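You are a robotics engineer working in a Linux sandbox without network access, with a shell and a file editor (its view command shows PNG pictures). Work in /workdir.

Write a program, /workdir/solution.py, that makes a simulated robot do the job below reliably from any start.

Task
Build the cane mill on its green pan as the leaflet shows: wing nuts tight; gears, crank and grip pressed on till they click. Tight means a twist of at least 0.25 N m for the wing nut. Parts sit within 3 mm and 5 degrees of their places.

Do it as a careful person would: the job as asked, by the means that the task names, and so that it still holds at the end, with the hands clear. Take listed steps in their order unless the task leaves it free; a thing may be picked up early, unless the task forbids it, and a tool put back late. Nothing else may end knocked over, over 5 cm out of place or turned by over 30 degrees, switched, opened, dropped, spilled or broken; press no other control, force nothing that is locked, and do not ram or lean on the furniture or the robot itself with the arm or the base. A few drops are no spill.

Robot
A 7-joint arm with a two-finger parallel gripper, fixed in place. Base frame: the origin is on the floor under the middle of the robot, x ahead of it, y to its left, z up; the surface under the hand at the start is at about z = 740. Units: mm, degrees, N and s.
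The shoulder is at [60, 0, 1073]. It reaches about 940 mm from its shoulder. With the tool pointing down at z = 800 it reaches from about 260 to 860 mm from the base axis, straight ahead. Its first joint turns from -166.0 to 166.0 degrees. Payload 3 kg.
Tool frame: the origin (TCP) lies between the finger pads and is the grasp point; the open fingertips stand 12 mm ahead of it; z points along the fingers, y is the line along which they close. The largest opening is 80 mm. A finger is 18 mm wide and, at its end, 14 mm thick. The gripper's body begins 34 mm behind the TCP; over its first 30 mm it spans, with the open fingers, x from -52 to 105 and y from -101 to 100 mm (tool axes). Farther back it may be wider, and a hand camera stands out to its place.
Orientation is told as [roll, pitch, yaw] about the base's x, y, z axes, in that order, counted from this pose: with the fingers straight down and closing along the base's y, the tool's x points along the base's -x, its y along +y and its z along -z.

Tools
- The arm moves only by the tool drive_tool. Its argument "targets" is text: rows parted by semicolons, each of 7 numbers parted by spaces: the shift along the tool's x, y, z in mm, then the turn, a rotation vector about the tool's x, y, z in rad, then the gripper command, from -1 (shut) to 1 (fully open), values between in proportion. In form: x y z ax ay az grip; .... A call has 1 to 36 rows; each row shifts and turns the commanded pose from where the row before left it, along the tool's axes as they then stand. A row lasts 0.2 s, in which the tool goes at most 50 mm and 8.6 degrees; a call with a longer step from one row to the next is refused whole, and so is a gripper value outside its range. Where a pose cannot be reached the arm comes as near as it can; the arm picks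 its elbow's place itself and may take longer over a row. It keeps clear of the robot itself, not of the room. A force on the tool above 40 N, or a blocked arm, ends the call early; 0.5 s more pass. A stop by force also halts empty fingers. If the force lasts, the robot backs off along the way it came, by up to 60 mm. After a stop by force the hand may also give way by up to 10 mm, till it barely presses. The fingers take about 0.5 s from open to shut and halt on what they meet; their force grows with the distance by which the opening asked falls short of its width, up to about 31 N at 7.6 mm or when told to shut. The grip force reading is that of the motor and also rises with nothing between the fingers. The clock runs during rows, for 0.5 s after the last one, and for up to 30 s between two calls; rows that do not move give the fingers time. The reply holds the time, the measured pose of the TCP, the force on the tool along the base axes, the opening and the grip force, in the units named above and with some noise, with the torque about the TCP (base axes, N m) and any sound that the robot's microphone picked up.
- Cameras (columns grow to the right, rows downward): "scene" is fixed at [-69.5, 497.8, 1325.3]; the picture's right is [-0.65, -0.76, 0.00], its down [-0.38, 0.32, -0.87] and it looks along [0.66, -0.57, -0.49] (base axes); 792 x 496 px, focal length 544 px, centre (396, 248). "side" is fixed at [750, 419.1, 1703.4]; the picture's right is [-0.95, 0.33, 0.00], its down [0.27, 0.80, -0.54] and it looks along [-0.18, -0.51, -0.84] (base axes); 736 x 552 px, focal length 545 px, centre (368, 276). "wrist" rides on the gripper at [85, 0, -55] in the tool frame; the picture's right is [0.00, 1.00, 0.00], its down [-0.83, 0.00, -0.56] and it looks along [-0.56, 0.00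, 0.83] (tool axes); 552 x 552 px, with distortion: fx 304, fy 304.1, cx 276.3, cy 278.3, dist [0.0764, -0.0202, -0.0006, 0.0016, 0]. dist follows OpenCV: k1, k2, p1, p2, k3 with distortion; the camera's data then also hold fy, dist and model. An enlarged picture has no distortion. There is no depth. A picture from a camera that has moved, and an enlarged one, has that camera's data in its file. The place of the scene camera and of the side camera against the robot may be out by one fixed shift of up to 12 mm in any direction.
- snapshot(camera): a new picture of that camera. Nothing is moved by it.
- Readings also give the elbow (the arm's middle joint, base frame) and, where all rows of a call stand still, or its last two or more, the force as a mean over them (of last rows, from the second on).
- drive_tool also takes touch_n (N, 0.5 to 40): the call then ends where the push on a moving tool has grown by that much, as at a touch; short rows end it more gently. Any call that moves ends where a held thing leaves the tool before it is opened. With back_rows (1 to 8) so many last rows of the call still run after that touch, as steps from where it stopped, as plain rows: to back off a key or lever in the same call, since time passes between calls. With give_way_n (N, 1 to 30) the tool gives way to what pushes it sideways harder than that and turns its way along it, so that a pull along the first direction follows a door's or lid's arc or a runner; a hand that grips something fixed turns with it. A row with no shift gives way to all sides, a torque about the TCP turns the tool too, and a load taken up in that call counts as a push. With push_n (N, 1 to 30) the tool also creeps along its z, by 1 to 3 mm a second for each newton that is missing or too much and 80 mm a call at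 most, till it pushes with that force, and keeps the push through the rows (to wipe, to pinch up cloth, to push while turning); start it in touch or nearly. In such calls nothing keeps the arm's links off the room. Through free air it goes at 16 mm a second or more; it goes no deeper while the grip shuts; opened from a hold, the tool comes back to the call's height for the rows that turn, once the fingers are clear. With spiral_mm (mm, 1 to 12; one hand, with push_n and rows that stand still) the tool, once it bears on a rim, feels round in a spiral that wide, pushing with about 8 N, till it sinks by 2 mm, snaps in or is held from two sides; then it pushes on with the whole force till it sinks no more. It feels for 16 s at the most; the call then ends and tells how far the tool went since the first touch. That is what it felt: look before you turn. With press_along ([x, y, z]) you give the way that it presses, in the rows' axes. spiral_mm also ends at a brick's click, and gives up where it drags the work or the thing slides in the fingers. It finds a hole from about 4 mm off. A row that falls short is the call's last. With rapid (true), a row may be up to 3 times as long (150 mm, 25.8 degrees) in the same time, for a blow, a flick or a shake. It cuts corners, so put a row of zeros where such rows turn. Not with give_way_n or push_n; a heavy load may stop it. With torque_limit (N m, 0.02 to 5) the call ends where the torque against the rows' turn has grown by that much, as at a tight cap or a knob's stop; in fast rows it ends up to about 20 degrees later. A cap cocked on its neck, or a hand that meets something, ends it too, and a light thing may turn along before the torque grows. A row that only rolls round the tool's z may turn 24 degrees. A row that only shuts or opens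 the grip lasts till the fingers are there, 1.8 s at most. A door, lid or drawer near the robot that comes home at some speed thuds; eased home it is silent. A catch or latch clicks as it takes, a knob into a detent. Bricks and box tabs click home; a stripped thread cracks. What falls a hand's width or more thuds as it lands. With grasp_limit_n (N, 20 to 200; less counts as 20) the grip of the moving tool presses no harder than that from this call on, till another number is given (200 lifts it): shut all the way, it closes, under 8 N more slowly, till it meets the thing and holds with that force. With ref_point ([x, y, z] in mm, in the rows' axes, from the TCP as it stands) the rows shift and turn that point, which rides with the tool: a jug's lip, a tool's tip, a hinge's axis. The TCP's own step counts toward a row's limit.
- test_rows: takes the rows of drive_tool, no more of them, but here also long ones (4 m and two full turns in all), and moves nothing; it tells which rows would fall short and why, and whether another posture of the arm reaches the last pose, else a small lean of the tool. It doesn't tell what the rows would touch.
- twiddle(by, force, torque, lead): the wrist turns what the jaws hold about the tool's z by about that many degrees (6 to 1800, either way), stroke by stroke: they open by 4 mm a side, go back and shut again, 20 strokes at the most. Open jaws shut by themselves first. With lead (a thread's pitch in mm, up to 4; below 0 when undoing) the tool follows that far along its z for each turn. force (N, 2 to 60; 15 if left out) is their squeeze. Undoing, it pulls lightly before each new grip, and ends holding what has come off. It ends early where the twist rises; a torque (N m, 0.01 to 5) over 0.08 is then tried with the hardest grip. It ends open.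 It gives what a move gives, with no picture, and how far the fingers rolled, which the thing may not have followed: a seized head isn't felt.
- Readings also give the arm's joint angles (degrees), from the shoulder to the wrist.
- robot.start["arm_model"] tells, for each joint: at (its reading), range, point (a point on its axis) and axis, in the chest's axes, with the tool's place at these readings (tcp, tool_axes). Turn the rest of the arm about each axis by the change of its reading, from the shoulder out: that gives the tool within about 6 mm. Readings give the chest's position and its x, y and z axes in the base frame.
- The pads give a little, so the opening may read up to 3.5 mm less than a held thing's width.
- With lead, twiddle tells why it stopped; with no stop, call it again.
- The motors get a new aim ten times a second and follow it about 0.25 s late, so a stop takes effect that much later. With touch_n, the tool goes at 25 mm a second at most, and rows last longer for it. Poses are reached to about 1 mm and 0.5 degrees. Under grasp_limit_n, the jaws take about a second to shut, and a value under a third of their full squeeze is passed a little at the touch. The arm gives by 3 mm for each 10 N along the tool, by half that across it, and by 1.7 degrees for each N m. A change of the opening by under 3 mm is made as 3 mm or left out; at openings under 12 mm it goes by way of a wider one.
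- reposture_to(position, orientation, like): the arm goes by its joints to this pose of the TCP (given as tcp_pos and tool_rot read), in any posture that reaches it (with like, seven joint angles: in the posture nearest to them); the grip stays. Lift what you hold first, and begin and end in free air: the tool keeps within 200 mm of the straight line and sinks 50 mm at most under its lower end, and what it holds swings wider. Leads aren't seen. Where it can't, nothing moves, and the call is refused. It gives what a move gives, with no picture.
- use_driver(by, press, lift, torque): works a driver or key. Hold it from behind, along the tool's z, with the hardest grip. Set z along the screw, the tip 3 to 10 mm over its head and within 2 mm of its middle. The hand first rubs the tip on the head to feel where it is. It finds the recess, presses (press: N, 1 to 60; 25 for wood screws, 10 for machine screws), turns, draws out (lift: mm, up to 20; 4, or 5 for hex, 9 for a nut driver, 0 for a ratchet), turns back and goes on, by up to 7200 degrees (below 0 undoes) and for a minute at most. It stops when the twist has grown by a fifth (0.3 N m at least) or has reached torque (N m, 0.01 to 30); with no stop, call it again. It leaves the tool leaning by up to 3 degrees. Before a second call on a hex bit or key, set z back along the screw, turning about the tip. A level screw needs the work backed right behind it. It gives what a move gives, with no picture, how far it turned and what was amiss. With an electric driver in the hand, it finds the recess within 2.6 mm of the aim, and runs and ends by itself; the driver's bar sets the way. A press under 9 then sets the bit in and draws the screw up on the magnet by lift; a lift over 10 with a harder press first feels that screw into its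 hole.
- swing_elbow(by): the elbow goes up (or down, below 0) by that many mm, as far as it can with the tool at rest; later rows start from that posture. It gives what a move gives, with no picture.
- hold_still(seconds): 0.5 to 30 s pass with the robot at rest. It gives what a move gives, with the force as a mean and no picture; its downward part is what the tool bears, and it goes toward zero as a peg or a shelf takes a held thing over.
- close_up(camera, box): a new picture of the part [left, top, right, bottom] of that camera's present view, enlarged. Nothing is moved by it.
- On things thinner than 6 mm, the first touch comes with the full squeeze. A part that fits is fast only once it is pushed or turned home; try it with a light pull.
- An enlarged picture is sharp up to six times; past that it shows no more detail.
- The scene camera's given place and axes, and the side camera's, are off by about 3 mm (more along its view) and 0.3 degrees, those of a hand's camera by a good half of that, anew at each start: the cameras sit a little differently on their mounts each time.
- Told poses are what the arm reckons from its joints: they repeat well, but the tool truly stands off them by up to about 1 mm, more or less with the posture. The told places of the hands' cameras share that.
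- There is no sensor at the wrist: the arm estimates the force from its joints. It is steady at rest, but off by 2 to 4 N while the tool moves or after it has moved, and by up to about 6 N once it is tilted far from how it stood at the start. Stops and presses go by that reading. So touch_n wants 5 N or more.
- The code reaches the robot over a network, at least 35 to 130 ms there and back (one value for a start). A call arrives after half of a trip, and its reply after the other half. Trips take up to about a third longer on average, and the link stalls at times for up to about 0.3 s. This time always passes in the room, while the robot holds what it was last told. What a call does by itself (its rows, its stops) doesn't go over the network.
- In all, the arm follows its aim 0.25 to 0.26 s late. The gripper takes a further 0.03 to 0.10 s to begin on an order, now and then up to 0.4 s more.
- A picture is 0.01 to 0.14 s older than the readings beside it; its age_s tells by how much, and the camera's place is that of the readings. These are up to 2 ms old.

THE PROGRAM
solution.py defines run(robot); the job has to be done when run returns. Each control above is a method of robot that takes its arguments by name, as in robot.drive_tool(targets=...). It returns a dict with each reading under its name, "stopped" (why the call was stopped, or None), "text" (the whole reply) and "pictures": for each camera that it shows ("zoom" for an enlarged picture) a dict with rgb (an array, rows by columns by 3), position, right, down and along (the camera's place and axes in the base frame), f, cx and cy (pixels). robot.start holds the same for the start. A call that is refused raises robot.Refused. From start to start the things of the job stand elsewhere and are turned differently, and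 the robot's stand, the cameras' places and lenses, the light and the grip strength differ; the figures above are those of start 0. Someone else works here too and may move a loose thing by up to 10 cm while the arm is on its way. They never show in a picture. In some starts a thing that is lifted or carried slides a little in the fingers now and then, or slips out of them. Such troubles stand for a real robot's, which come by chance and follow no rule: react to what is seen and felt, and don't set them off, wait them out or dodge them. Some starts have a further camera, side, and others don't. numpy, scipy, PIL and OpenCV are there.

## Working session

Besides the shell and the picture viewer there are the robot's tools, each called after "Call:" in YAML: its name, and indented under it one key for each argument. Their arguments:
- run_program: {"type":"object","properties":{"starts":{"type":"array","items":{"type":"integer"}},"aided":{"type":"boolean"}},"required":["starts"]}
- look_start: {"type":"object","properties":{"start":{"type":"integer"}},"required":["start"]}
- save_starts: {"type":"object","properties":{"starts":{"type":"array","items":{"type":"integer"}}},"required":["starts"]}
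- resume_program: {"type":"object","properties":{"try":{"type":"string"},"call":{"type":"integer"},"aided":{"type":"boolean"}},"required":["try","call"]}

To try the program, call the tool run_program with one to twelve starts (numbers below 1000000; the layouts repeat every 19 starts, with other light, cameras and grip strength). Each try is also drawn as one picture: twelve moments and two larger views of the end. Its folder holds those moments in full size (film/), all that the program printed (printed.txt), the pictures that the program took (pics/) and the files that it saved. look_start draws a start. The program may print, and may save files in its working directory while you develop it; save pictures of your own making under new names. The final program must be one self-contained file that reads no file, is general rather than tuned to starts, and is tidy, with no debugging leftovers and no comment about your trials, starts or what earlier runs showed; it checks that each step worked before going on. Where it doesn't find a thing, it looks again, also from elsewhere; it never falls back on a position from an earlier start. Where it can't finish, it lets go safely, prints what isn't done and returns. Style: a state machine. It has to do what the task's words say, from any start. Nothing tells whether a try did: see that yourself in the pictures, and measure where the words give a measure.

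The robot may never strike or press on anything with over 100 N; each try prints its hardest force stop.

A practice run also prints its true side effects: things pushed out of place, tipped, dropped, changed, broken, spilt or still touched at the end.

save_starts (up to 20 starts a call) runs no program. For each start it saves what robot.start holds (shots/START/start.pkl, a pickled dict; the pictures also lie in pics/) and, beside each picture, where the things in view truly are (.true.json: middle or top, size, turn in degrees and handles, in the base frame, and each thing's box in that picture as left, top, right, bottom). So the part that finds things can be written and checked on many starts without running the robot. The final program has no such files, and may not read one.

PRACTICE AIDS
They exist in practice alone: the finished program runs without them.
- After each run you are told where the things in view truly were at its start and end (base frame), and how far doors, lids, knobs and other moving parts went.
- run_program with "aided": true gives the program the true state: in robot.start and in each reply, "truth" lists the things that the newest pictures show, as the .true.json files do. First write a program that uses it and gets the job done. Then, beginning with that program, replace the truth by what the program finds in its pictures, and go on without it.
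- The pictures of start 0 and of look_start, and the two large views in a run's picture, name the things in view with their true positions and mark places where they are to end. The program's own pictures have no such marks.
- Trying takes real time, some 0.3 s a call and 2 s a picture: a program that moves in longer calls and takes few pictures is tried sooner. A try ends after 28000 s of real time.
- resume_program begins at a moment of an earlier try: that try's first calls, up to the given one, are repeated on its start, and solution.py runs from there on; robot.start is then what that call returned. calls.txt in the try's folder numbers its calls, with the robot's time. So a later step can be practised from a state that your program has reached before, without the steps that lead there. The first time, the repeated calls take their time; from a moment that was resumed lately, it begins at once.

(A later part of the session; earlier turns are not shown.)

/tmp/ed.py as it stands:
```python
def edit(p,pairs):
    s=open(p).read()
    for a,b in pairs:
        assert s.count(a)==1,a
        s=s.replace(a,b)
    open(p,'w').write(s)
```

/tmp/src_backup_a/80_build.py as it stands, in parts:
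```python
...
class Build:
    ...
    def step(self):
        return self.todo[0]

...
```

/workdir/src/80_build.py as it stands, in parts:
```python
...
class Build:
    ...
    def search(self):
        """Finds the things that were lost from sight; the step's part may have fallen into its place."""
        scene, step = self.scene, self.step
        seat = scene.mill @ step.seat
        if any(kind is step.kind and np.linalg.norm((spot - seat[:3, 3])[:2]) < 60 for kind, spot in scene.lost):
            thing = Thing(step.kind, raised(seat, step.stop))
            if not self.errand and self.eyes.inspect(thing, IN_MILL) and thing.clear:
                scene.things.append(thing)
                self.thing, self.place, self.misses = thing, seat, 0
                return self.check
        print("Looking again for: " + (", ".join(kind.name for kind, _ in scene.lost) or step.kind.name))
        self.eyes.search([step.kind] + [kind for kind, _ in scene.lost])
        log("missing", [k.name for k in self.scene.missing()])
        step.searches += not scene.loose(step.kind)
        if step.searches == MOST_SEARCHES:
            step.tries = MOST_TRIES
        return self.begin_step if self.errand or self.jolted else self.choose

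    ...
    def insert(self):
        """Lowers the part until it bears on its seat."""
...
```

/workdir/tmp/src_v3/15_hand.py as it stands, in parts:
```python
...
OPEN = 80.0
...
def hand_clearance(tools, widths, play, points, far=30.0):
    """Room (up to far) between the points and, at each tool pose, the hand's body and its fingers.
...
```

```bash
cd /workdir && cat src/20_parts.py src/55_steps.py
```

```text
# ---------------------------------------------------------------- the things on the table

TEETH = 11
BUSHING_X, STUD_X, RING_Y, PIN_X, BOARD_HEIGHT = 56.0, 125.0, -71.0, 111.0, 7.8
ALONG_X = turn(Z, 90) @ turn(X, 90)


def base_shape(walls):
    """The mill's base; without its walls only the crisp edges are left."""
    plain = dict(outline=walls)
    solids = [block(GREEN, -155, 155, -46, 46, 29, 40, outline=False),
              block(RED, -169.5, 169.5, -99.5, 54.8, 0, 29, **plain),
              block(GREEN, -155, 155, 42.5, 46, 29, 49, **plain),
              lathe(GREEN, [(27, 30), (27, 42)], y=RING_Y),
              lathe(BRASS, [(5, 99.5), (5, 113.5)], y=19, n=12, place=turn(X, 90), outline=False)]
    for side in (-1, 1):
        solids += [block(GREEN, *sorted((side * 151.5, side * 155)), -42.3, 42.3, 29, 49, **plain),
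                   block(GREEN, *sorted((side * 12, side * 155)), -46, -42.5, 29, 49, **plain),
                   lathe(GREY, [(5, 40), (5, 174), (4, 176)], side * STUD_X, n=24)]
    bushings = (-BUSHING_X, 0, BUSHING_X)
    solids += [lathe(BRASS, [(15, 40), (15, 54)], x) for x in bushings]
    screws = [rim(4, 30.8, x, -82) for x in (-150, -60, 60, 150)]
    return Shape(solids, [rim(8.1, 54, x) for x in bushings] + [rim(23.3, 42, y=RING_Y)] + screws)


def leaflet_shape():
    """The leaning card with its prop, the boxes ruled on it and its most colourful drawings."""
    lean = turn(X, 90 - 28)
    drawings = [[(-89, 39), (-16, 11), (7, 31), (-3, 69), (-70, 87)]]
    drawings += [[(x - 35, y + 8), (x + 17, y - 11), (x + 34, y), (x + 22, y + 12), (x - 22, y + 22)]
                 for x in (-162, -81, 0, 81, 162) for y in (112, 201)]
    rules = [((-202, y), (202, y)) for y in (8, 97, 186)] + [((x, 97), (x, 270)) for x in (-121.3, -40.5, 40.5, 121.3)]
    return Shape([block(GREY, -210.5, 210.5, 0, 297, -1.5, 0, place=lean),
                  prism(OTHER, [(8, 0), (160, 0), (136, 242)], -170, 170, place=ALONG_X, outline=False),
                  block(RED, 52, 192, 16.5, 81, 0, 0.3, place=lean)]
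                 + [prism(RED, corners, 0, 0.3, place=lean, outline=False) for corners in drawings],
                 [carry(lean, [[(*a, 0.4), (*b, 0.4), Z, Z] for a, b in rules])], 4)


def roller_shape(colour, radius, length):
    return Shape([lathe(colour, [(26, 12), (27, 13.5), (27, 90.5), (26, 92)]),
                  lathe(GREY, [(4.4, 0), (6, 2.5), (6, 14)]),
                  lathe(GREY, [(radius, 90), (radius, length - 4), (radius - 2.4, length)])])


def bridge_shape():
    holes = [(10.5, 0)] + [(r, side * x) for side in (-1, 1) for r, x in ((8.6, BUSHING_X), (7.3, STUD_X))]
    rings = [(14.5, 0), (12.5, -BUSHING_X), (12.5, BUSHING_X)]
    return Shape([block(RED, -149.9, 149.9, -22.9, 22.9, 0.2, 19.8)],
                 [rim(r, 20, x) for r, x in holes + rings] + [rim(r, 0, x, facing=-1) for r, x in holes])


def nut_shape():
    wing = [(9, 2.6), (17.4, 5.8), (24.3, 14.9), (21.8, 22.5), (15.3, 22.3), (9, 13.2)]
    wings = [prism(GREY, wing, -1.9, 1.9, place=turn(Z, side) @ turn(X, 90)) for side in (0, 180)]
    return Shape([lathe(GREY, [(10, 0), (10, 12.2)])] + wings, [rim(5.3, 12.2), rim(6.2, 0, facing=-1)], 1.0)


def gear_shape(colour, radius, height):
    tooth = [(21, -3.3), (27.6, -2.75), (31.5, -1), (31.5, 1), (27.6, 2.75), (21, 3.3)]
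    teeth = [prism(colour, tooth, 0, 10, place=turn(Z, k * 360 / TEETH)) for k in range(TEETH)]
    return Shape([lathe(colour, [(22.6, 0), (22.6, 10)], n=44), lathe(colour, [(13, 9), (13, height)])] + teeth,
                 bore(radius, height), 1.5)


def crank_shape():
    section = [(y + 2.7 * math.cos(a), z + 2.7 * math.sin(a))
               for k, (y, z) in enumerate(((6.3, 9.3), (-6.3, 9.3), (-6.3, 2.7), (6.3, 2.7)))
               for a in np.radians(90 * k + np.arange(0, 91, 30))]
    return Shape([prism(GREEN, section, 10, 121.5, place=ALONG_X), lathe(GREEN, [(15, 0), (15, 22)]),
                  lathe(GREY, [(4, 10), (4, 40.5), (3, 42)], PIN_X, n=24)], bore(8.3, 22), 1.5)


def grip_shape():
    return Shape([lathe(RED, [(13, 0), (13, 31)]), lathe(RED, [(13, 30.9), (14.9, 49.2), (9, 58)])],
                 [rim(6.1, 0, facing=-1)], 1.5)


def bore(radius, height):
    return [rim(radius, height), rim(radius, 0, facing=-1)]


class Kind:
    """A sort of thing: its shape, the ways it can lie, and where the fingers can take it.

    fold is the number of turns about z that leave it looking the same, 0 if it is round;
    a pinch is (x, z, width, turns from y to the directions of closing, reluctance); tugs only serve to drag it;
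    weight is (newtons, x, z of the centre of mass).
    """

    def __init__(self, name, count, shape, rests, fold, pinches=(), weight=(0.0, 0, 0), tugs=(), reversible=False):
        self.name, self.count, self.shape, self.fold = name, count, shape, fold
        self.pinches, self.tugs = list(pinches), list(tugs)
        self.weight, self.centre = weight[0], np.array([weight[1], 0.0, weight[2]])
        self.colour = shape.solids[0].colour
        self.rests = [self.laid(R) for R in rests]
        self.flips = [np.eye(4)] + [about(shape.middle, turn(X, 180))] * reversible

    def laid(self, R):
        """The thing turned by R, with its middle over the origin and its lowest point at z = 0."""
        middle = carry(R, self.shape.middle)
        return shift(-middle[0], -middle[1], -carry(R, self.shape.corners)[:, 2].min()) @ R

    def landings(self):
        """Each rest with the poses from which the thing, once let go, settles into it, and their lean."""
        found = []
        for rest in self.rests:
            found.append((rest, rest, 0))
            for axis in (X, -X, Y, -Y):
                leaning = [self.laid(turn(axis, lean) @ rest) for lean in range(0, 91, 15)]
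                heights = np.array([carry(T, self.centre)[2] for T in leaning])
                found += [(rest, leaning[k], 15 * k) for k in range(1, 6)
                          if np.diff(heights)[:k + 1].min() > 0.15 and heights[k] - heights[0] < 35]
        return found

    def yaws(self, rest):
        """Turns about the vertical that cover all the looks of the thing as it lies."""
        if abs(rest[2, 2]) < 0.99:
            return np.arange(0, 360, 10)
        return np.arange(0, 360 / self.fold, 10) if self.fold else [0]

    def attitudes(self):
        """Turns that cover all the looks of the thing, however it lies."""
        step = 10 if self.shape.radius > 45 else 16
        k = np.arange(41000 // step ** 2) + 0.5
        leans = np.degrees(np.arccos(1 - 2 * k / len(k) / len(self.flips)))
        spins = np.arange(0, 360 / self.fold, step) if self.fold else [0]
        angles = [(yaw, lean, spin) for yaw, lean in zip(137.508 * k, leans) for spin in spins]
        return Rotation.from_euler("ZYZ", angles, degrees=True).as_matrix()

    def settled(self, T):
        """The pose in which the thing comes to rest, over the same spot, when let go at T just above z = 0."""
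        rest = min(self.landings, key=lambda landing: angle(landing[1][2, :3], T[2, :3]))[0]
        return shift(*carry(T, self.shape.middle)[:2], 0) @ self.laid(swing(T[:3, :3] @ rest[2, :3], Z) @ T)

    def grasps(self):
        return self.holds(self.pinches)

    def rough_grasps(self):
        return self.holds(self.pinches + self.tugs)

    def holds(self, pinches):
        """Tool poses in the thing's frame at which only the pads touch it, their widths and reluctance."""
        skin, found = self.shape.skin(2.5), []
        leans = np.array([turn(Y, a) @ pose(POINTING_DOWN) @ shift(0, 0, -PAD_MIDDLE) for a in np.arange(0, 360, 7.5)])
        for x, z, width, directions, reluctance in pinches:
            free = None
            for direction in directions:
                tools = shift(x, 0, z) @ direction @ leans
                if free is None or directions is not ALL_ROUND:
                    free = np.ones(len(tools), bool)
                    for back, wider in ((0, 2.5), (10, 8), (20, 8), (35, 8)):
                        body, fingers = hand_clearance(tools @ shift(0, 0, -back), np.full(len(tools), width + wider),
                                                       0, skin, 4)
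                        free &= (body > 2.5) & (fingers > 0.4)
                found += [(tool, width, reluctance) for tool in tools[free]]
        return tuple(np.array(column) for column in zip(*found))


UP, SIDE, DOWN = np.eye(4), turn(Y, 90), turn(X, 180)
ALL_ROUND = [turn(Z, k * 180 / TEETH) for k in range(2 * TEETH)]
ACROSS, ALONG, ENDWAYS = [UP, turn(Z, 180)], [turn(Z, 90), turn(Z, -90)], [turn(X, 90), turn(X, -90)]
BY_THE_TIPS = [turn(Z, roll) @ shift(0, y, 0) @ along for roll in (0, 15, -15) for y in (2, -2) for along in ALONG]
BY_THE_FACES = [shift(0, y, 0) @ endways for y in (2, -2) for endways in ENDWAYS]
TUG = 10.0


def round_pinches(width, heights, reluctance=0.0):
    return [(0, z, width, ALL_ROUND, reluctance + 0.2 * i) for i, z in enumerate(heights)]


def gear_kind(name, count, colour, radius, height):
    pinches = round_pinches(26, (20, 22.5, 25)) + round_pinches(63, (7, 12), 2) + [(0, height / 2, height, ENDWAYS, 2)]
    propped = turn(Y, 90 + math.degrees(math.atan2(18, height - 10)))
    return Kind(name, count, gear_shape(colour, radius, height), [UP, DOWN, SIDE, propped], TEETH, pinches, (1.5, 0, 8))


BASE = Kind("base", 1, base_shape(True), [UP], 1)
BASE_EDGES = base_shape(False)
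LEAFLET = Kind("leaflet", 1, leaflet_shape(), [UP], 1)
RACK = Kind("roller rack", 1, Shape([block(PALE, -120, 120, -30, 30, 0, 18.8)]), [UP], 2,
            [(x, 12, 60, ACROSS, 0) for x in (-75, -40, 40, 75)], (1.6, 0, 9))
BOARD = Kind("peg board", 1, Shape([block(PALE, -60, 60, -20, 20, 0, BOARD_HEIGHT)] + [
    lathe(OTHER, [(4.5, 7), (4.5, 28)], x, n=12, outline=False) for x in (-40, 40)]), [UP], 2)
STRAINER = Kind("strainer", 1, Shape([lathe(GREY, [(19.5, 0), (21, 1.6), (21, 32)])], [rim(18, 32)], 1.5),
                [UP, SIDE, DOWN], 0, round_pinches(42, (25, 20, 16, 10)) + [(0, 16, 32, ENDWAYS, 2)], (0.5, 0, 12))
DRIVE_ROLLER = Kind("drive roller", 1, roller_shape(PALE, 8, 165), [UP, SIDE], 0,
                    round_pinches(16, (140, 152, 124, 108)) + round_pinches(54, (80, 66, 52, 38, 24), 0.8),
                    (2.5, 0, 68), round_pinches(12, (2, 0, -3), TUG))
SIDE_ROLLER = Kind("side roller", 2, roller_shape(RED, 6, 140), [UP, SIDE], 0,
                   round_pinches(12, (126, 132, 116, 106)) + round_pinches(54, (80, 66, 52, 38, 24), 0.8),
                   (2, 0, 60), round_pinches(12, (2, 0, -3), TUG))
SLEEVE = Kind("sleeve", 2, Shape([lathe(GREEN, [(11, 0), (11, 96)])], bore(7.5, 96), 1.5), [UP, SIDE], 0,
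              round_pinches(22, (92, 84, 66, 48)) + round_pinches(22, (4, 12, 30)), (0.5, 0, 48), reversible=True)
BRIDGE = Kind("bridge", 1, bridge_shape(), [UP, DOWN, turn(X, 90), turn(X, -90)], 2,
              [(x, z, 46, ACROSS, abs(x) / 40 + abs(z - 12) / 10)
               for x in (-80, -37, -20, 0, 20, 37, 80) for z in (12, 16, 8)]
              + [(x, 10, 20, ENDWAYS, 2) for x in (-28, 28)],
              (1.8, 0, 10), [(x, 12, 46, ACROSS, TUG) for x in (-130, -105, 105, 130)])
NUT = Kind("wing nut", 2, nut_shape(), [UP, turn(X, 127), *[turn(X, 90) @ turn(Z, a) for a in (0, 17, -17)], DOWN], 2,
           [(0, z, 20, ACROSS, abs(z - 11.5)) for z in (11.5, 13, 9.5, 6)] + [(0, 6.6, 13, BY_THE_FACES, 5)]
           + [(0, 15, 48.6, ALONG, 3), (0, 15, 48.6, BY_THE_TIPS, 4), (0, 10, 48.6, BY_THE_TIPS, 4.5)], (0.3, 0, 8))
BRASS_GEAR = gear_kind("brass gear", 1, BRASS, 8.3, 28)
STEEL_GEAR = gear_kind("steel gear", 2, GREY, 6.3, 25)
CRANK = Kind("crank", 1, crank_shape(), [UP, turn(Y, 3) @ turn(X, 90), turn(Y, 3) @ turn(X, -90)], 1,
             [(0, 12, 30, ACROSS, 0), (0, 15, 30, ACROSS, 0.3), (45, 10.5, 18, ACROSS, 1.5)]
             + [(PIN_X, z, 8, ALONG, 0.6) for z in (27, 33)] + [(0, z, 30, ALONG, 1) for z in (22, 25)]
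             + [(x, 6, 12, ENDWAYS, 1) for x in (30, 48, 70, 92)] + [(0, 11, 22, ENDWAYS, 1.5)], (1.5, 48, 9))
GRIP = Kind("grip", 1, grip_shape(), [UP, turn(Y, 88), DOWN], 0,
            round_pinches(29.5, (49,)) + round_pinches(26, (24, 14), 0.3) + [(0, 29, 58, ENDWAYS, 2)], (0.3, 0, 31),
            round_pinches(26, (2,), TUG))
KINDS = [BASE, BRIDGE, RACK, DRIVE_ROLLER, SIDE_ROLLER, CRANK, BOARD, SLEEVE,
         BRASS_GEAR, STEEL_GEAR, GRIP, STRAINER, NUT]


# ---------------------------------------------------------------- the leaflet's steps

class Step:
    """One part and its place in the mill.

    entry is the height above the seat at which the part first meets what takes it, stop the height to which
    it slides freely, and drop the height at which it is let go. fussiness tells how much a leaning hand matters.
    A part that is pressed on has a shoulder (the opening and the height at which the fingertips bear on it),
    and goes on a shaft (the step that brought the shaft, and the shaft's tip in that part's frame).
    stages are the ways of laying the part down to take it anew; letdowns lists those after which it toppled.
    """

    def __init__(self, kind, at, entry, stop=0.0, drop=0.0, aside=0.0, fussiness=1.0, shoulder=None, shaft=None):
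        self.kind, self.seat, self.entry, self.stop, self.drop = kind, shift(*at), entry, stop, drop
        self.aside, self.fussiness, self.shoulder, self.shaft = aside, fussiness, shoulder, shaft
        self.rests = kind.rests[1:] if kind in (DRIVE_ROLLER, SIDE_ROLLER) else kind.rests[:3 - (kind.fold == TEETH)]
        self.spins = np.array(ALL_ROUND if kind is NUT or not kind.fold else
                              [turn(Z, 360 * k / kind.fold) for k in range(kind.fold)])
        self.tries = self.detours = self.searches = 0
        self.thing = self.stages = self.stage = None
        self.letdowns = []


def leaflet_steps():
    sides = (-1, 1)
    pressed = functools.partial(Step, stop=2.5, fussiness=3)
    drive = Step(DRIVE_ROLLER, (0, 0, 42.5), 12)
    rollers = [Step(SIDE_ROLLER, (side * BUSHING_X, 0, 42.5), 12, aside=side * 8) for side in sides]
    crank = pressed(CRANK, (0, 0, 185.8), 22, shoulder=(18, 22), shaft=(drive, (0, 0, 165)))
    return [Step(STRAINER, (0, RING_Y, 30), 12), drive, *rollers,
            *[Step(SLEEVE, (side * STUD_X, 0, 40), 136, drop=10) for side in sides],
            Step(BRIDGE, (0, 0, 136), 72, fussiness=2),
            *[Step(NUT, (side * STUD_X, 0, 155.7), 20, stop=8.5) for side in sides],
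            pressed(BRASS_GEAR, (0, 0, 157.2), 50, shoulder=(31, 10), shaft=(drive, (0, 0, 165))),
            *[pressed(STEEL_GEAR, (side * BUSHING_X, 0, 157.2), 25, shoulder=(31, 10), shaft=(roller, (0, 0, 140)))
              for side, roller in zip(sides, rollers)],
            crank, pressed(GRIP, (PIN_X, 0, 197.6), 30, shoulder=(0, 58), shaft=(crank, (PIN_X, 0, 42)))]
```

```bash
cd /workdir && sed -n 1,420p src/60_planning.py
```

```text
# ---------------------------------------------------------------- planning

STAND_OFF = 70.0
BACK_OFF = 45.0
LIFT = 35.0
HOVER = 22.0
TRAVEL_ROOM = 22.0
REGRASP = 3.0
FAR = 880.0
FIRM_BITE = 10.0
ROLL = 30.0
SHOVE = 50.0

SKEWS = sorted(itertools.product((0, 15, -15, 30, -30, 42, -42), (0, 7, -7, 14, -14, 21, -21, 28, -28)),
               key=lambda skew: np.abs(skew) @ (1, 1.5))
LEANS = np.array([tool_pose((0, 0, 0), yaw, pitch, roll)
                  for yaw in range(0, 360, 15) for pitch in (0, 15, -15, 30, -30) for roll in (0, 15, -15)])

# grasp is the tool's pose and slew the turn that the closing fingers give the thing, both in the thing's frame;
# span is the gap that the fingers need, width what is left of it, and drag a shift over the table instead of a lift,
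# for which the fingers may stay loose around the thing or, with no span, be shut and nudge it.
Move = collections.namedtuple("Move", "cost grasp posture span width slew drag loose",
                              defaults=[np.eye(4), None, False])
Sweep = collections.namedtuple("Sweep", "index tools posture outcome")
TAKING = [lambda tools: raised(tools, LIFT), lambda tools: tools @ shift(0, 0, -STAND_OFF)]


def tilts(tools):
    return np.degrees(np.arccos(np.clip(-tools[:, 2, 2], -1, 1)))


class Planner:
    """Chooses grasps, places and ways that the arm can reach and that keep the hand off everything."""

    def __init__(self, arm, scene):
        self.arm, self.scene, self.kinematics = arm, scene, arm.kinematics

    def hand_room(self, tools, widths, play, skip):
        """Clearance of the hand's body, and of its fingers, from the things, at each tool pose."""
        low, high = tools[:, :3, 3].min(0, initial=np.inf), tools[:, :3, 3].max(0, initial=-np.inf)
        points = self.scene.cloud(skip)
        return hand_clearance(tools, widths, play, points[np.all((points > low - 210) & (points < high + 210), 1)])

    def room(self, tools, postures, widths, play, skip):
        """Clearance of the arm and the hand's body, and of the fingers, at each tool pose."""
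        body, fingers = self.hand_room(tools, widths, play, skip)
        body_height, finger_height = hand_height(tools, widths + play)
        joints, axes, _ = self.kinematics.forward(postures)
        balls = np.stack([joints[:, 5] - back * axes[:, 4] + aside * axes[:, 5] for back, aside, _ in FOREARM]
                         + [tools[:, :3, 3] - back * tools[:, :3, 2] for back in (170, 235)], 1)
        links = balls[..., 2] - self.scene.floor
        coarse = self.scene.cloud(skip, False)
        if len(coarse):
            links = np.minimum(links, cKDTree(coarse).query(balls, distance_upper_bound=100)[0])
        links -= np.r_[FOREARM[:, 2], 60, 60]
        body = np.minimum.reduce([body, body_height - self.scene.floor, links.min(1)])
        return body, np.minimum(fingers, finger_height - self.scene.floor)

    def opening(self, tool, posture, width, skip):
        """How wide the fingers may open around a thing of this width."""
        fingers = self.room(tool[None], posture[None], np.array([width + 8]), 16, skip)[1][0]
        return min(OPEN, width + (20 if fingers > 1 else 9))

    def rate(self, tools, widths, skip, ways):
        """Cost and posture of gripping at each tool pose; ways are the straight moves made from there."""
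        cost, postures = np.full(len(tools), np.inf), np.zeros((len(tools), 7))
        body, fingers = hand_height(tools, widths + 8)
        i = np.flatnonzero((body > self.scene.floor + 3) & (fingers > self.scene.floor + 0.7))
        if len(i):
            postures[i], cost[i] = self.kinematics.solve(tools[i])
        for way in ways:
            i = np.flatnonzero(np.isfinite(cost))
            if len(i):
                cost[i] = np.maximum(cost[i], self.kinematics.follow(way(tools[i]), postures[i])[1])
        i = np.flatnonzero(np.isfinite(cost))
        if len(i):
            body, fingers = self.room(tools[i], postures[i], widths[i], 8, skip)
            cost[i] = np.where((body > 3) & (fingers > 0.7), 0.5 * cost[i] + np.maximum(0, 15 - body) / 8
                               + np.maximum(0, 6 - fingers) / 10, np.inf)
        return cost, postures

    def rate_places(self, thing, tools, widths, lift, memory):
        """Cost and posture of letting go at each tool pose; the rows go with the widths."""
        shape = tools.shape[:2]
        tools, widths = tools.reshape(-1, 4, 4), np.repeat(widths, shape[1])
        keys = [(np.round(t[:3] * (20, 20, 20, 1)).astype(int).tobytes(), w) for t, w in zip(tools, widths)]
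        new = list({key: i for i, key in enumerate(keys) if key not in memory}.values())
        if new:
            ways = [lambda t: shift(0, 0, lift) @ t, lambda t: t @ shift(0, 0, -BACK_OFF)]
            memory.update(zip((keys[i] for i in new), zip(*self.rate(tools[new], widths[new], thing, ways))))
        cost, postures = zip(*(memory[key] for key in keys))
        return np.reshape(cost, shape), np.reshape(postures, (*shape, 7))

    @staticmethod
    def twist(kind, T, tools):
        """The torque (N mm) of the thing's weight that would turn it between the pads; infinite if it would roll."""
        torque = kind.weight * np.cross(carry(T, kind.centre) - tools[:, :3, 3] - PAD_MIDDLE * tools[:, :3, 2], Z)
        return np.where(np.abs(torque @ T[:3, 2]) < 78, np.abs(np.sum(torque * tools[:, :3, 1], 1)), np.inf)

    def effort(self, kind, T, grasps, fussiness):
        """Reluctance to hold the thing at T with each grasp: for the hand's lean and the weight's leverage."""
        tools = T @ grasps
        cost = fussiness * (tilts(tools) / 45) ** 2 + self.twist(kind, T, tools) / 80 + 3 * np.abs(tools[:, 2, 1])
        return np.where(tilts(tools) < 100, cost, np.inf)

    @staticmethod
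    def shunned(grasps, avoid):
        """Reluctance to use grasps that resemble those which have failed."""
        return sum((3 * np.exp(-np.linalg.norm((grasps - failed)[:, :3] * (2, 2, 2, 0.1), axis=(1, 2)))
                    for failed in avoid), np.zeros(len(grasps)))

    def best_move(self, thing, extra, settle, avoid, limit=np.inf):
        """The cheapest grasp by which the thing can be taken and put somewhere.

        extra is the least further cost of each of its grasps; settle(grasps, widths) gives the cost of reach and room.
        """
        grasps, widths, reluctance = thing.kind.grasps
        least = reluctance + self.effort(thing.kind, thing.pose, grasps, 0.8) + extra + self.shunned(grasps, avoid)
        body, fingers = hand_height(thing.pose @ grasps, widths + 8)
        least[(body < self.scene.floor + 3) | (fingers < self.scene.floor + 0.7)] = np.inf
        order, best = np.argsort(least), None
        for first in range(0, len(order), 130):
            batch = order[first:first + 130]
            batch = batch[least[batch] + 0.3 < limit]
            if not len(batch):
                break
            take, postures = self.rate(thing.pose @ grasps[batch], widths[batch], thing, TAKING)
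            for some in np.array_split(np.argsort(least[batch] + take), 6):
                some = some[least[batch[some]] + take[some] + 0.3 < limit]
                if len(some):
                    i = batch[some]
                    total = least[i] - extra[i] + take[some] + settle(grasps[i], widths[i])
                    k = total.argmin()
                    if total[k] < limit:
                        limit = total[k]
                        best = Move(limit, grasps[i[k]], postures[some[k]], widths[i[k]], widths[i[k]])
        return best

    def fitting_effort(self, step, grasps):
        """Cost of fitting the step's part with each grasp, for each way up, before reach and room are counted."""
        off_axis = np.linalg.norm(grasps[:, :2, 3] + PAD_MIDDLE * grasps[:, :2, 2], axis=1) / 25 if step.shoulder else 0
        efforts = [self.effort(step.kind, self.scene.mill @ step.seat @ flip, grasps, step.fussiness)
                   for flip in step.kind.flips]
        return np.where(np.abs(grasps[:, 2, 1]) < 0.3, np.array(efforts) + off_axis, np.inf)

    def settle_in_mill(self, thing, step, grasps, widths, memory):
        """For each grasp the cost, the place and the posture of the best way to fit the thing."""
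        kind, rows = step.kind, np.arange(len(grasps))
        efforts = self.fitting_effort(step, grasps)
        places = self.scene.mill @ step.seat @ step.spins @ np.array(kind.flips)[efforts.argmin(0), None]
        cost, postures = self.rate_places(thing, raised(places, step.drop) @ grasps[:, None], widths,
                                          step.entry - step.drop + HOVER, memory)
        best = cost.argmin(1)
        return cost[rows, best] + efforts.min(0), places[rows, best], postures[rows, best]

    def table_effort(self, kind, T, grasps, widths):
        """Cost of holding the thing at T, just over a bare table, with each grasp."""
        body, fingers = hand_height(T @ grasps, widths + 8)
        return np.where((body > 1) & (fingers > 0.7), self.effort(kind, T, grasps, 0.8), np.inf)

    def stages(self, thing, step):
        """The poses in which the step's part can be let go on the table, each with the cost still to come
        and the tool pose of the next take."""
        kind = step.kind
        grasps, widths, reluctance = kind.grasps
        ways = [(i, raised(T, drop), lean / 40 + drop / 8) for i, rest in enumerate(step.rests)
                for outcome, T, lean in kind.landings if outcome is rest
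                for drop in ((0, 15, 30) if i == 0 and lean >= 45 and kind.shape.radius < 40 else (0,))]
        rests, landings, risks = (np.array(column) for column in zip(*ways))
        for failed in step.letdowns:
            risks += 2 * (rests == rests[failed]) + 2 * (np.arange(len(ways)) == failed)
        take = np.array([self.table_effort(kind, rest, grasps, widths) for rest in step.rests]) + reluctance
        put = np.array([self.table_effort(kind, raised(T, 2), grasps, widths) for T in landings])
        easy = self.fitting_effort(step, grasps).min(0) + reluctance < 8
        onward = np.full(len(grasps), np.inf)
        onward[easy] = self.settle_in_mill(thing, step, grasps[easy], widths[easy], {})[0]
        for _ in range(4):
            to_come = (take + onward).min(1)[rests] + REGRASP + risks
            onward = np.minimum(onward, (put + to_come[:, None]).min(0))
        takes = np.array(step.rests) @ grasps[(take + onward).argmin(1)]
        return landings, np.minimum(to_come, 50), takes[rests]

    def spot_cost(self, thing, spots):
        """How cramped, hard to reach or close to the table's edge each spot would be for the thing."""
        size = min(thing.shape.radius, 85)
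        edge = np.array([self.scene.on_table(p) for p in spots])
        room = cKDTree(self.scene.cloud(thing, False)[:, :2]).query(spots[:, :2])[0] - size
        way = sum(np.linalg.norm((spots - end)[:, :2], axis=1) for end in (thing.middle, self.scene.mill[:3, 3]))
        return (np.maximum(0, 110 - room) / 20 + np.abs(np.linalg.norm(spots[:, :2], axis=1) - 520) / 100 + way / 350
                + np.maximum(0, 160 - edge) / 50 + 100 * (edge < 40 + size)), room

    def free_spots(self, thing, count=4):
        """Easily reached spots on the table with room around them."""
        spots = np.array([(r * math.cos(a), r * math.sin(a), self.scene.floor) for r in range(400, 760, 30)
                          for a in np.radians(np.arange(-110, 111, 4))])
        cost, room = self.spot_cost(thing, spots)
        cost[room < 10] += 60
        chosen = []
        for _ in range(count):
            chosen.append(spots[cost.argmin()])
            cost[np.linalg.norm(spots - chosen[-1], axis=1) < 110] += 200
        return chosen

    def lies_free(self, thing, places):
        """Whether the thing would lie well inside the table's edge and clear of all else, at each place."""
        edge = np.array([min(map(self.scene.on_table, carry(T, thing.shape.box))) for T in places])
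        return (edge > 25) & (self.thing_room(thing, places) > 8)

    def staging_effort(self, thing, step, grasps, widths):
        """Cost of going by each of the step's stages with each grasp, before reach and room are counted."""
        step.stages = step.stages or self.stages(thing, step)
        return np.array([self.table_effort(thing.kind, raised(T, 2), grasps, widths) + to_come + step.detours
                         for T, to_come, _ in zip(*step.stages)])

    def settle_on_table(self, thing, step, spots, grasps, widths, memory):
        """For each grasp the cost, the place and the posture of the best way to lay the thing down."""
        efforts, rows = self.staging_effort(thing, step, grasps, widths), np.arange(len(grasps))
        landings, _, takes = (column[efforts.argmin(0), None] for column in step.stages)
        turns = np.array([pose(at=spot) @ turn(Z, yaw) for spot in spots for yaw in range(0, 360, 45)])
        places = turns @ landings
        cost, postures = self.rate_places(thing, raised(places, 3) @ grasps[:, None], widths, LIFT, memory)
        cost += np.minimum(self.rate_places(thing, raised(turns @ takes, 3), 0 * widths + 30, LIFT, memory)[0], 3)
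        cost += np.repeat(np.arange(len(spots)), 8) * 0.3
        for row, stage in enumerate(efforts.argmin(0)):
            if stage not in memory:
                memory[stage] = self.lies_free(thing, places[row])
            cost[row, ~memory[stage]] = np.inf
        best = cost.argmin(1)
        return cost[rows, best] + efforts.min(0), places[rows, best], postures[rows, best]

    def detour(self, thing, step, avoid, limit=np.inf):
        """The best move that lays the thing on a free spot, on its way into the mill."""
        grasps, widths, _ = thing.kind.grasps
        spots, memory = self.free_spots(thing), {}
        return self.best_move(thing, self.staging_effort(thing, step, grasps, widths).min(0),
                              lambda *holds: self.settle_on_table(thing, step, spots, *holds, memory)[0], avoid, limit)

    def transfer(self, thing, step, avoid):
        """The best next move for the thing, and whether it ends in the mill rather than on the table."""
        memory = {}
        move = self.best_move(thing, self.fitting_effort(step, thing.kind.grasps[0]).min(0),
                              lambda *holds: self.settle_in_mill(thing, step, *holds, memory)[0], avoid)
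        if move and move.cost < REGRASP + 2:
            return move, True
        detour = self.detour(thing, step, avoid, move.cost if move else np.inf)
        return (detour, False) if detour else (move, True)

    def destination(self, step, in_mill):
        """The place and posture for the thing as it sits in the hand: in the mill, or else on the table."""
        thing = self.scene.held
        holds = inverse(self.scene.in_hand)[None], np.array([self.arm.opening])
        if in_mill:
            cost, places, postures = self.settle_in_mill(thing, step, *holds, {})
        else:
            cost, places, postures = self.settle_on_table(thing, step, self.free_spots(thing), *holds, {})
            step.stage = self.staging_effort(thing, step, *holds).argmin() if np.isfinite(cost[0]) else None
        return (places[0], postures[0]) if np.isfinite(cost[0]) else None

    # ---- getting a thing out of a tight or distant spot

    def within_reach(self, thing, T):
        """Whether the thing could be taken squarely if it lay at T."""
        kept, thing.pose = thing.pose, T
        move = self.best_move(thing, np.zeros(len(thing.kind.grasps[0])), lambda *holds: 0, ())
        thing.pose = kept
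        return move is not None

    def shut_in(self, steps):
        """The loose parts that could not be taken at their turn, when the steps before them are done."""
        scene, kept, found = self.scene, self.scene.things, {}
        scene.things = list(kept)
        for step, following in zip(steps, steps[1:] + [None]):
            if following is None or following.kind is not step.kind:
                loose = scene.loose(step.kind)
                found.update({thing: step for thing in loose if not self.within_reach(thing, thing.pose)})
                scene.things = [thing for thing in scene.things if thing not in loose]
            scene.things.append(Thing(step.kind, scene.mill @ step.seat))
            scene.things[-1].fitted = True
        scene.things = kept
        return found

    def rough_takes(self, thing, avoid):
        """Moves whose fingers straddle the thing, ever more askew; those that catch only its edge come last."""
        grasps, widths, reluctance = thing.kind.rough_grasps
        pads = thing.pose @ grasps @ shift(0, 0, PAD_MIDDLE)
        level = (np.abs(pads[:, 2, 1]) < (0.65 if thing.kind is NUT else 0.2)) & (tilts(pads) < 70)
        pads, widths, own, shallow = pads[level], widths[level], carry(thing.pose, thing.shape.skin(2.5)), []

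        def seen_from(tools):
            return (own @ tools[:, :3, :3] - tools[:, None, :3, 3] @ tools[:, :3, :3]).transpose(2, 0, 1)

        for yaw, roll in SKEWS:
            askew = pads @ turn(X, roll)
            askew[:, :3, :3] = turn(Z, yaw)[:3, :3] @ askew[:, :3, :3]
            tools = askew @ shift(0, 0, -PAD_MIDDLE)
            x, y, z = seen_from(tools)
            spans = 2 * np.where((np.abs(x) < 10) & (z < 12), np.abs(y), 0).max(1)
            tools[:, 2, 3] += np.maximum(0, self.scene.floor + 1.5 - hand_height(tools, spans + 8)[1])
            x, y, z = seen_from(tools)
            bite = 12 - np.max([np.where((np.abs(x) < 8) & (side * y > 0.4 * widths[:, None]), z, 12).min(1)
                                for side in (1, -1)], 0)
            i = np.flatnonzero((spans < OPEN - 7) & (bite > 4.5) & (hand_clearance(tools, spans + 8, 0, own, 4)[0] > 2))
            cost, postures = self.rate(tools[i], spans[i], thing, TAKING)
            takes = inverse(thing.pose) @ tools[i]
            cost += reluctance[level][i] / TUG + tilts(tools[i]) / 45 + 5 * (bite[i] < FIRM_BITE)
            cost += np.where(self.shunned(takes, avoid) > 1, np.inf, 0)
            for k in np.argsort(cost)[:min(3, np.isfinite(cost).sum())]:
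                slew = inverse(thing.pose) @ askew[i[k]] @ inverse(pads[i[k]]) @ thing.pose
                move = Move(cost[k], takes[k], postures[k], spans[i[k]], widths[i[k]], slew)
                if bite[i[k]] < FIRM_BITE:
                    shallow.append(move)
                else:
                    yield move
        yield from shallow

    def dragging(self, thing, move, headings):
        """The move with a drag, toward one of the headings, after which the thing can be taken squarely."""
        rays = np.array([[pose(at=carry(turn(Z, a), r * X)) for r in range(0, 140, 15)] for a in headings])
        shifts, tool, slewed = rays.reshape(-1, 4, 4), thing.pose @ move.grasp, thing.pose @ move.slew
        postures, strain = self.kinematics.follow(shifts @ tool, np.tile(move.posture, (len(shifts), 1)))
        body, fingers = self.room(shifts @ tool, postures, np.full(len(shifts), move.span), 8, thing)
        free = np.isfinite(strain) & (body > 3) & (fingers > 0.7) & self.no_tighter(thing, shifts @ slewed)
        ends = rays[:, 2::2][np.minimum.accumulate(free.reshape(rays.shape[:2]), 1)[:, 3::2]]
        if len(ends):
            lying = raised(thing.kind.settled(slewed), self.scene.floor)
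            cost = self.spot_cost(thing, thing.middle + ends[:, :3, 3])[0]
            for end in ends[np.argsort(cost)[:min(8, np.sum(cost < 100))]]:
                if self.within_reach(thing, end @ lying):
                    return move._replace(drag=end)
        return None

    def no_tighter(self, thing, poses):
        """Whether the thing has room at each pose, or at least as much as where it lies."""
        return self.thing_room(thing, poses) > min(4, self.thing_room(thing, thing.pose[None])[0] - 1)

    def rescue(self, thing, avoid):
        """A rough move that drags the thing to where it can be taken squarely, or else lifts it.

        A long thing that the closing fingers would swing round is rather drawn along loosely between them.
        """
        corners = thing.shape.corners
        for move in self.rough_takes(thing, avoid):
            tool, slewed = thing.pose @ move.grasp, thing.pose @ move.slew
            across = heading((thing.pose @ inverse(move.slew) @ move.grasp)[:, 1])
            swings = np.linalg.norm(carry(move.slew, corners) - corners, axis=1).max() > 40
            found = swings and self.dragging(thing, move._replace(slew=np.eye(4), loose=True),
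                                             [across + a + b for a in (0, 180) for b in range(-40, 41, 20)])
            found = found or self.dragging(thing, move, range(0, 360, 20))
            if found:
                return found
            if self.no_tighter(thing, slewed[None])[0] and self.twist(thing.kind, slewed, tool[None])[0] < 70:
                return move
        return None

    def rolls(self, thing):
        """For a round thing on its side, a shift that rolls it toward more room, with the tool poses on its top."""
        across = np.cross(thing.pose[:3, 2], Z)
        if not thing.kind.fold and np.linalg.norm(across) > 0.99:
            rolls = np.array([pose(at=side * ROLL * across) for side in (1, -1)])
            roll = rolls[self.thing_room(thing, rolls @ thing.pose).argmax()]
            top = np.r_[carry(thing.pose, thing.kind.centre)[:2], thing.corners[:, 2].max() - 2] - roll[:3, 3] / 8
            if self.lies_free(thing, [roll @ thing.pose])[0]:
                lowest = np.sign(LEANS[:, 2, :3].round(6)) * (-6.5, -14, 0) + (0, 0, 12)
                yield roll, pose(at=top) @ LEANS @ np.array([pose(at=-corner) for corner in lowest])

    def shoves(self, thing):
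        """Shifts that give the thing room, the best first, each with the tool poses behind it."""
        own = carry(thing.pose, thing.shape.skin(2.5))
        around = np.arange(-20 - thing.shape.radius, 20 + thing.shape.radius, 4)
        spots = np.array(list(itertools.product(around, around))) + thing.middle[:2]
        gaps, nearest = cKDTree(own[:, :2]).query(spots)
        beside = (gaps > 11) & (gaps < 22) & (cKDTree(self.scene.cloud(thing)[:, :2]).query(spots)[0] > 10)
        spots, facing = spots[beside], unit(own[nearest, :2] - spots)[beside]
        ways = np.array([carry(turn(Z, a), X) for a in range(0, 360, 10)])
        halfway, ends = (np.array([pose(at=length * way) for way in ways]) for length in (SHOVE / 2, SHOVE))
        cost = self.spot_cost(thing, thing.middle + SHOVE * ways)[0] - self.thing_room(thing, ends @ thing.pose)
        useful = self.no_tighter(thing, halfway @ thing.pose) & self.lies_free(thing, ends @ thing.pose)
        standing = LEANS @ shift(0, 0, -12)
        standing[:, 2, 3] += self.scene.floor - hand_height(standing, np.full(len(LEANS), 8))[1]
        for k in np.argsort(cost):
            behind = spots[facing @ ways[k, :2] > 0.78]
            if useful[k] and len(behind):
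                central = behind[np.abs((behind - thing.middle[:2]) @ (ways[k, 1], -ways[k, 0])).argsort()[:6]]
                tools = np.vstack([shift(*spot, up) @ standing for spot in central for up in (3, 10)])
                tools = tools[np.minimum(*hand_clearance(tools, np.zeros(len(tools)), 0, own, 4)) > 2]
                body, fingers = hand_clearance(pose(at=15 * ways[k] + 4 * Z) @ tools, np.zeros(len(tools)), 0, own, 4)
                yield ends[k], tools[(body > 3) & (fingers == 0)]

    def nudging_move(self, thing, avoid):
        """A move in which the shut fingers roll or shove the thing off what it lies against."""
        for nudge, tools in itertools.chain(self.rolls(thing), self.shoves(thing)):
            tools = tools[self.shunned(inverse(thing.pose) @ tools, avoid) < 1]
            for share in (0, 0.5, 1):
                passed = pose(at=share * nudge[:3, 3]) @ tools
                tools = tools[np.minimum(*self.hand_room(passed, np.zeros(len(tools)), 0, thing)) > 1.5]
            cost, postures = self.rate(tools, np.zeros(len(tools)), thing, TAKING + [lambda tools: nudge @ tools])
            if np.isfinite(cost).any():
                k = (cost + tilts(tools) / 45).argmin()
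                return Move(cost[k], inverse(thing.pose) @ tools[k], postures[k], 0, 0, drag=nudge)
        return None

    def strokes(self, thing, rake, lying, flat):
        """Ways of pushing the thing toward the robot over bare table with the rake's side, the best first.

        Each has the frames that the rake passes, in which it lies along x at flat, and the thing's pose after it.
        The rack has to go back to where it was lying, so the thing is kept off that place.
        """
        scene, kept, found = self.scene, self.scene.things, []
        scene.things = [other for other in kept if other not in (thing, rake)]
        tip, flank, _ = carry(flat, rake.shape.corners).max(0)
        for side, slant, curl in itertools.product((1, -1), range(0, 81, 10), (0, 4, 8)):
            start = shift(*thing.middle[:2], scene.floor + 3) @ turn(Z, heading(thing.middle) + side * slant)
            way = np.array([start @ np.linalg.matrix_power(shift(0, 20 * side, 0) @ turn(Z, curl * side), k)
                            for k in range(11)])
            depths = side * carry(inverse(start), thing.corners)[:, 1]
            pushed, far = way @ inverse(start) @ thing.pose, np.linalg.norm(way[:, :2, 3], axis=1)
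            off_home = rake.shape.distance(carry(inverse(lying), way[:, :3, 3])) > thing.shape.radius + 20
            free = self.lies_free(thing, pushed) & (far > FAR - 100) & (off_home | (rake.kind is not RACK))
```

```bash
cd /workdir && cat /tmp/n3.py && cat /tmp/ed.py && cp -r src tmp/src_v4a
```

```text
from n2 import *
b0=None
rng=np.random.default_rng(2)
b,t=make(); sc,pl=b.scene,b.planner
sc.things=[x for x in sc.things if x.kind is not CRANK]
print('grasps',len(NUT.grasps[0]),collections.Counter(NUT.grasps[1]))
cases=[(rng.uniform(665,765),rng.uniform(-120,120),rng.uniform(0,360),[1,3,4][k%3]) for k in range(36)]
ok=n=0
for x,y,yaw,r in cases[int(sys.argv[1])::2]:
    t.pose=shift(x,y,sc.floor)@turn(Z,yaw)@NUT.rests[r]
    if pl.thing_room(t,t.pose[None])[0]<1: continue
    t0=time.time(); m,inm=pl.transfer(t,b.step,[]); how='transfer'
    if not m: m=pl.rescue(t,[]); how='rescue'
    n+=1; ok+=bool(m)
    print(round(x),round(y),round(yaw)%180,'rest',r,(how,m.width,round(m.span),m.drag is not None,round(m.cost,1)) if m else None,'%.0fs'%(time.time()-t0),flush=True)
print('ok',ok,'of',n)
def edit(p,pairs):
    s=open(p).read()
    for a,b in pairs:
        assert s.count(a)==1,a
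        s=s.replace(a,b)
    open(p,'w').write(s)
```

```bash
cd /workdir && python3 - <<'P'
import sys; sys.path.insert(0,'/tmp')
from ed import edit
edit('src/60_planning.py',[("""            i = np.flatnonzero((spans < OPEN - 7) & (bite > 4.5) & (hand_clearance(tools, spans + 8, 0, own, 4)[0] > 2))
""","""            fits = (spans < np.minimum(OPEN - 7, widths + 28)) & (bite > 4.5)
            i = np.flatnonzero(fits & (hand_clearance(tools, spans + 8, 0, own, 4)[0] > 2))
""")])
edit('src/80_build.py',[("""        if any(kind is step.kind and np.linalg.norm((spot - seat[:3, 3])[:2]) < 60 for kind, spot in scene.lost):
""","""        spots = [spot for kind, spot in scene.lost if kind is step.kind]
        if step.searches or any(np.linalg.norm((spot - seat[:3, 3])[:2]) < 60 for spot in spots):
""")])
P
./build.sh exp/devlog.py exp/full.py; cd /tmp; (python3 n3.py 0 > n3_0.txt & python3 n3.py 1 > n3_1.txt; wait); cat n3_0.txt n3_1.txt
```

```text
Traceback (most recent call last):
  File "/tmp/n3.py", line 1, in <module>
    from n2 import *
  File "/tmp/n2.py", line 3, in <module>
    call=int(re.findall(r'\[(\d+) \d+s\] STATE choose wing',open('runs/060_start230/log.txt').read())[-1])
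                                                            ~~~~^^^^^^^^^^^^^^^^^^^^^^^^^^^^^
FileNotFoundError: [Errno 2] No such file or directory: 'runs/060_start230/log.txt'
Traceback (most recent call last):
  File "/tmp/n3.py", line 1, in <module>
    from n2 import *
  File "/tmp/n2.py", line 3, in <module>
    call=int(re.findall(r'\[(\d+) \d+s\] STATE choose wing',open('runs/060_start230/log.txt').read())[-1])
                                                            ~~~~^^^^^^^^^^^^^^^^^^^^^^^^^^^^^
FileNotFoundError: [Errno 2] No such file or directory: 'runs/060_start230/log.txt'
```

```bash
cd /workdir; (python3 /tmp/n3.py 0 > /tmp/n3_0.txt & python3 /tmp/n3.py 1 > /tmp/n3_1.txt; wait); cat /tmp/n3_0.txt /tmp/n3_1.txt
```

```text
grasps 1640 Counter({np.float64(48.6): 1248, np.float64(20.0): 384, np.float64(13.0): 8})
691 -48 113 rest 1 ('rescue', np.float64(48.6), 49, True, np.float64(2.6)) 9s
684 -107 99 rest 4 ('rescue', np.float64(48.6), 48, False, np.float64(7.0)) 6s
708 41 152 rest 3 ('transfer', np.float64(13.0), 13, False, np.float64(16.1)) 0s
704 -75 125 rest 1 ('rescue', np.float64(13.0), 23, True, np.float64(2.6)) 4s
697 102 170 rest 4 None 5s
685 92 65 rest 3 ('rescue', np.float64(13.0), 16, True, np.float64(2.7)) 1s
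717 22 130 rest 1 ('rescue', np.float64(48.6), 49, True, np.float64(3.4)) 1s
748 0 69 rest 4 ('transfer', np.float64(48.6), 49, False, np.float64(9.9)) 0s
675 -111 73 rest 3 ('rescue', np.float64(48.6), 48, False, np.float64(8.1)) 6s
704 114 33 rest 1 ('rescue', np.float64(48.6), 48, True, np.float64(7.0)) 8s
682 -77 37 rest 4 None 5s
675 -12 176 rest 3 ('transfer', np.float64(13.0), 13, False, np.float64(15.7)) 0s
740 18 42 rest 1 ('rescue', np.float64(48.6), 50, True, np.float64(6.6)) 7s
734 13 15 rest 4 ('transfer', np.float64(13.0), 13, False, np.float64(15.8)) 0s
666 -49 4 rest 3 None 5s
763 -13 115 rest 1 ('transfer', np.float64(48.6), 49, False, np.float64(23.5)) 0s
717 -118 53 rest 4 ('transfer', np.float64(48.6), 49, False, np.float64(10.2)) 0s
726 -51 147 rest 3 None 5s
ok 14 of 18
grasps 1640 Counter({np.float64(48.6): 1248, np.float64(20.0): 384, np.float64(13.0): 8})
674 24 82 rest 3 ('rescue', np.float64(48.6), 48, False, np.float64(8.4)) 14s
731 15 54 rest 1 ('transfer', np.float64(48.6), 49, False, np.float64(17.8)) 0s
728 112 66 rest 4 ('rescue', np.float64(48.6), 48, False, np.float64(8.5)) 5s
716 94 99 rest 3 ('rescue', np.float64(13.0), 30, False, np.float64(2.8)) 2s
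734 -94 38 rest 1 ('rescue', np.float64(13.0), 23, True, np.float64(2.2)) 4s
750 35 146 rest 4 None 5s
709 94 41 rest 3 ('transfer', np.float64(13.0), 13, False, np.float64(15.7)) 0s
699 5 78 rest 1 ('rescue', np.float64(48.6), 49, True, np.float64(7.0)) 8s
711 95 121 rest 4 ('transfer', np.float64(13.0), 13, False, np.float64(17.2)) 0s
742 -22 71 rest 3 ('transfer', np.float64(48.6), 49, False, np.float64(9.2)) 0s
676 -115 120 rest 1 ('rescue', np.float64(48.6), 49, False, np.float64(3.4)) 1s
727 1 157 rest 4 ('transfer', np.float64(13.0), 13, False, np.float64(15.7)) 0s
716 112 82 rest 3 ('rescue', np.float64(13.0), 16, False, np.float64(2.8)) 1s
695 103 102 rest 1 ('transfer', np.float64(48.6), 49, False, np.float64(23.5)) 0s
748 -94 21 rest 4 ('transfer', np.float64(13.0), 13, False, np.float64(17.1)) 0s
670 -26 132 rest 3 ('rescue', np.float64(13.0), 31, True, np.float64(1.7)) 2s
686 -14 109 rest 1 ('rescue', np.float64(48.6), 49, True, np.float64(6.8)) 8s
761 -106 75 rest 4 ('transfer', np.float64(48.6), 49, False, np.float64(10.2)) 0s
ok 17 of 18
```

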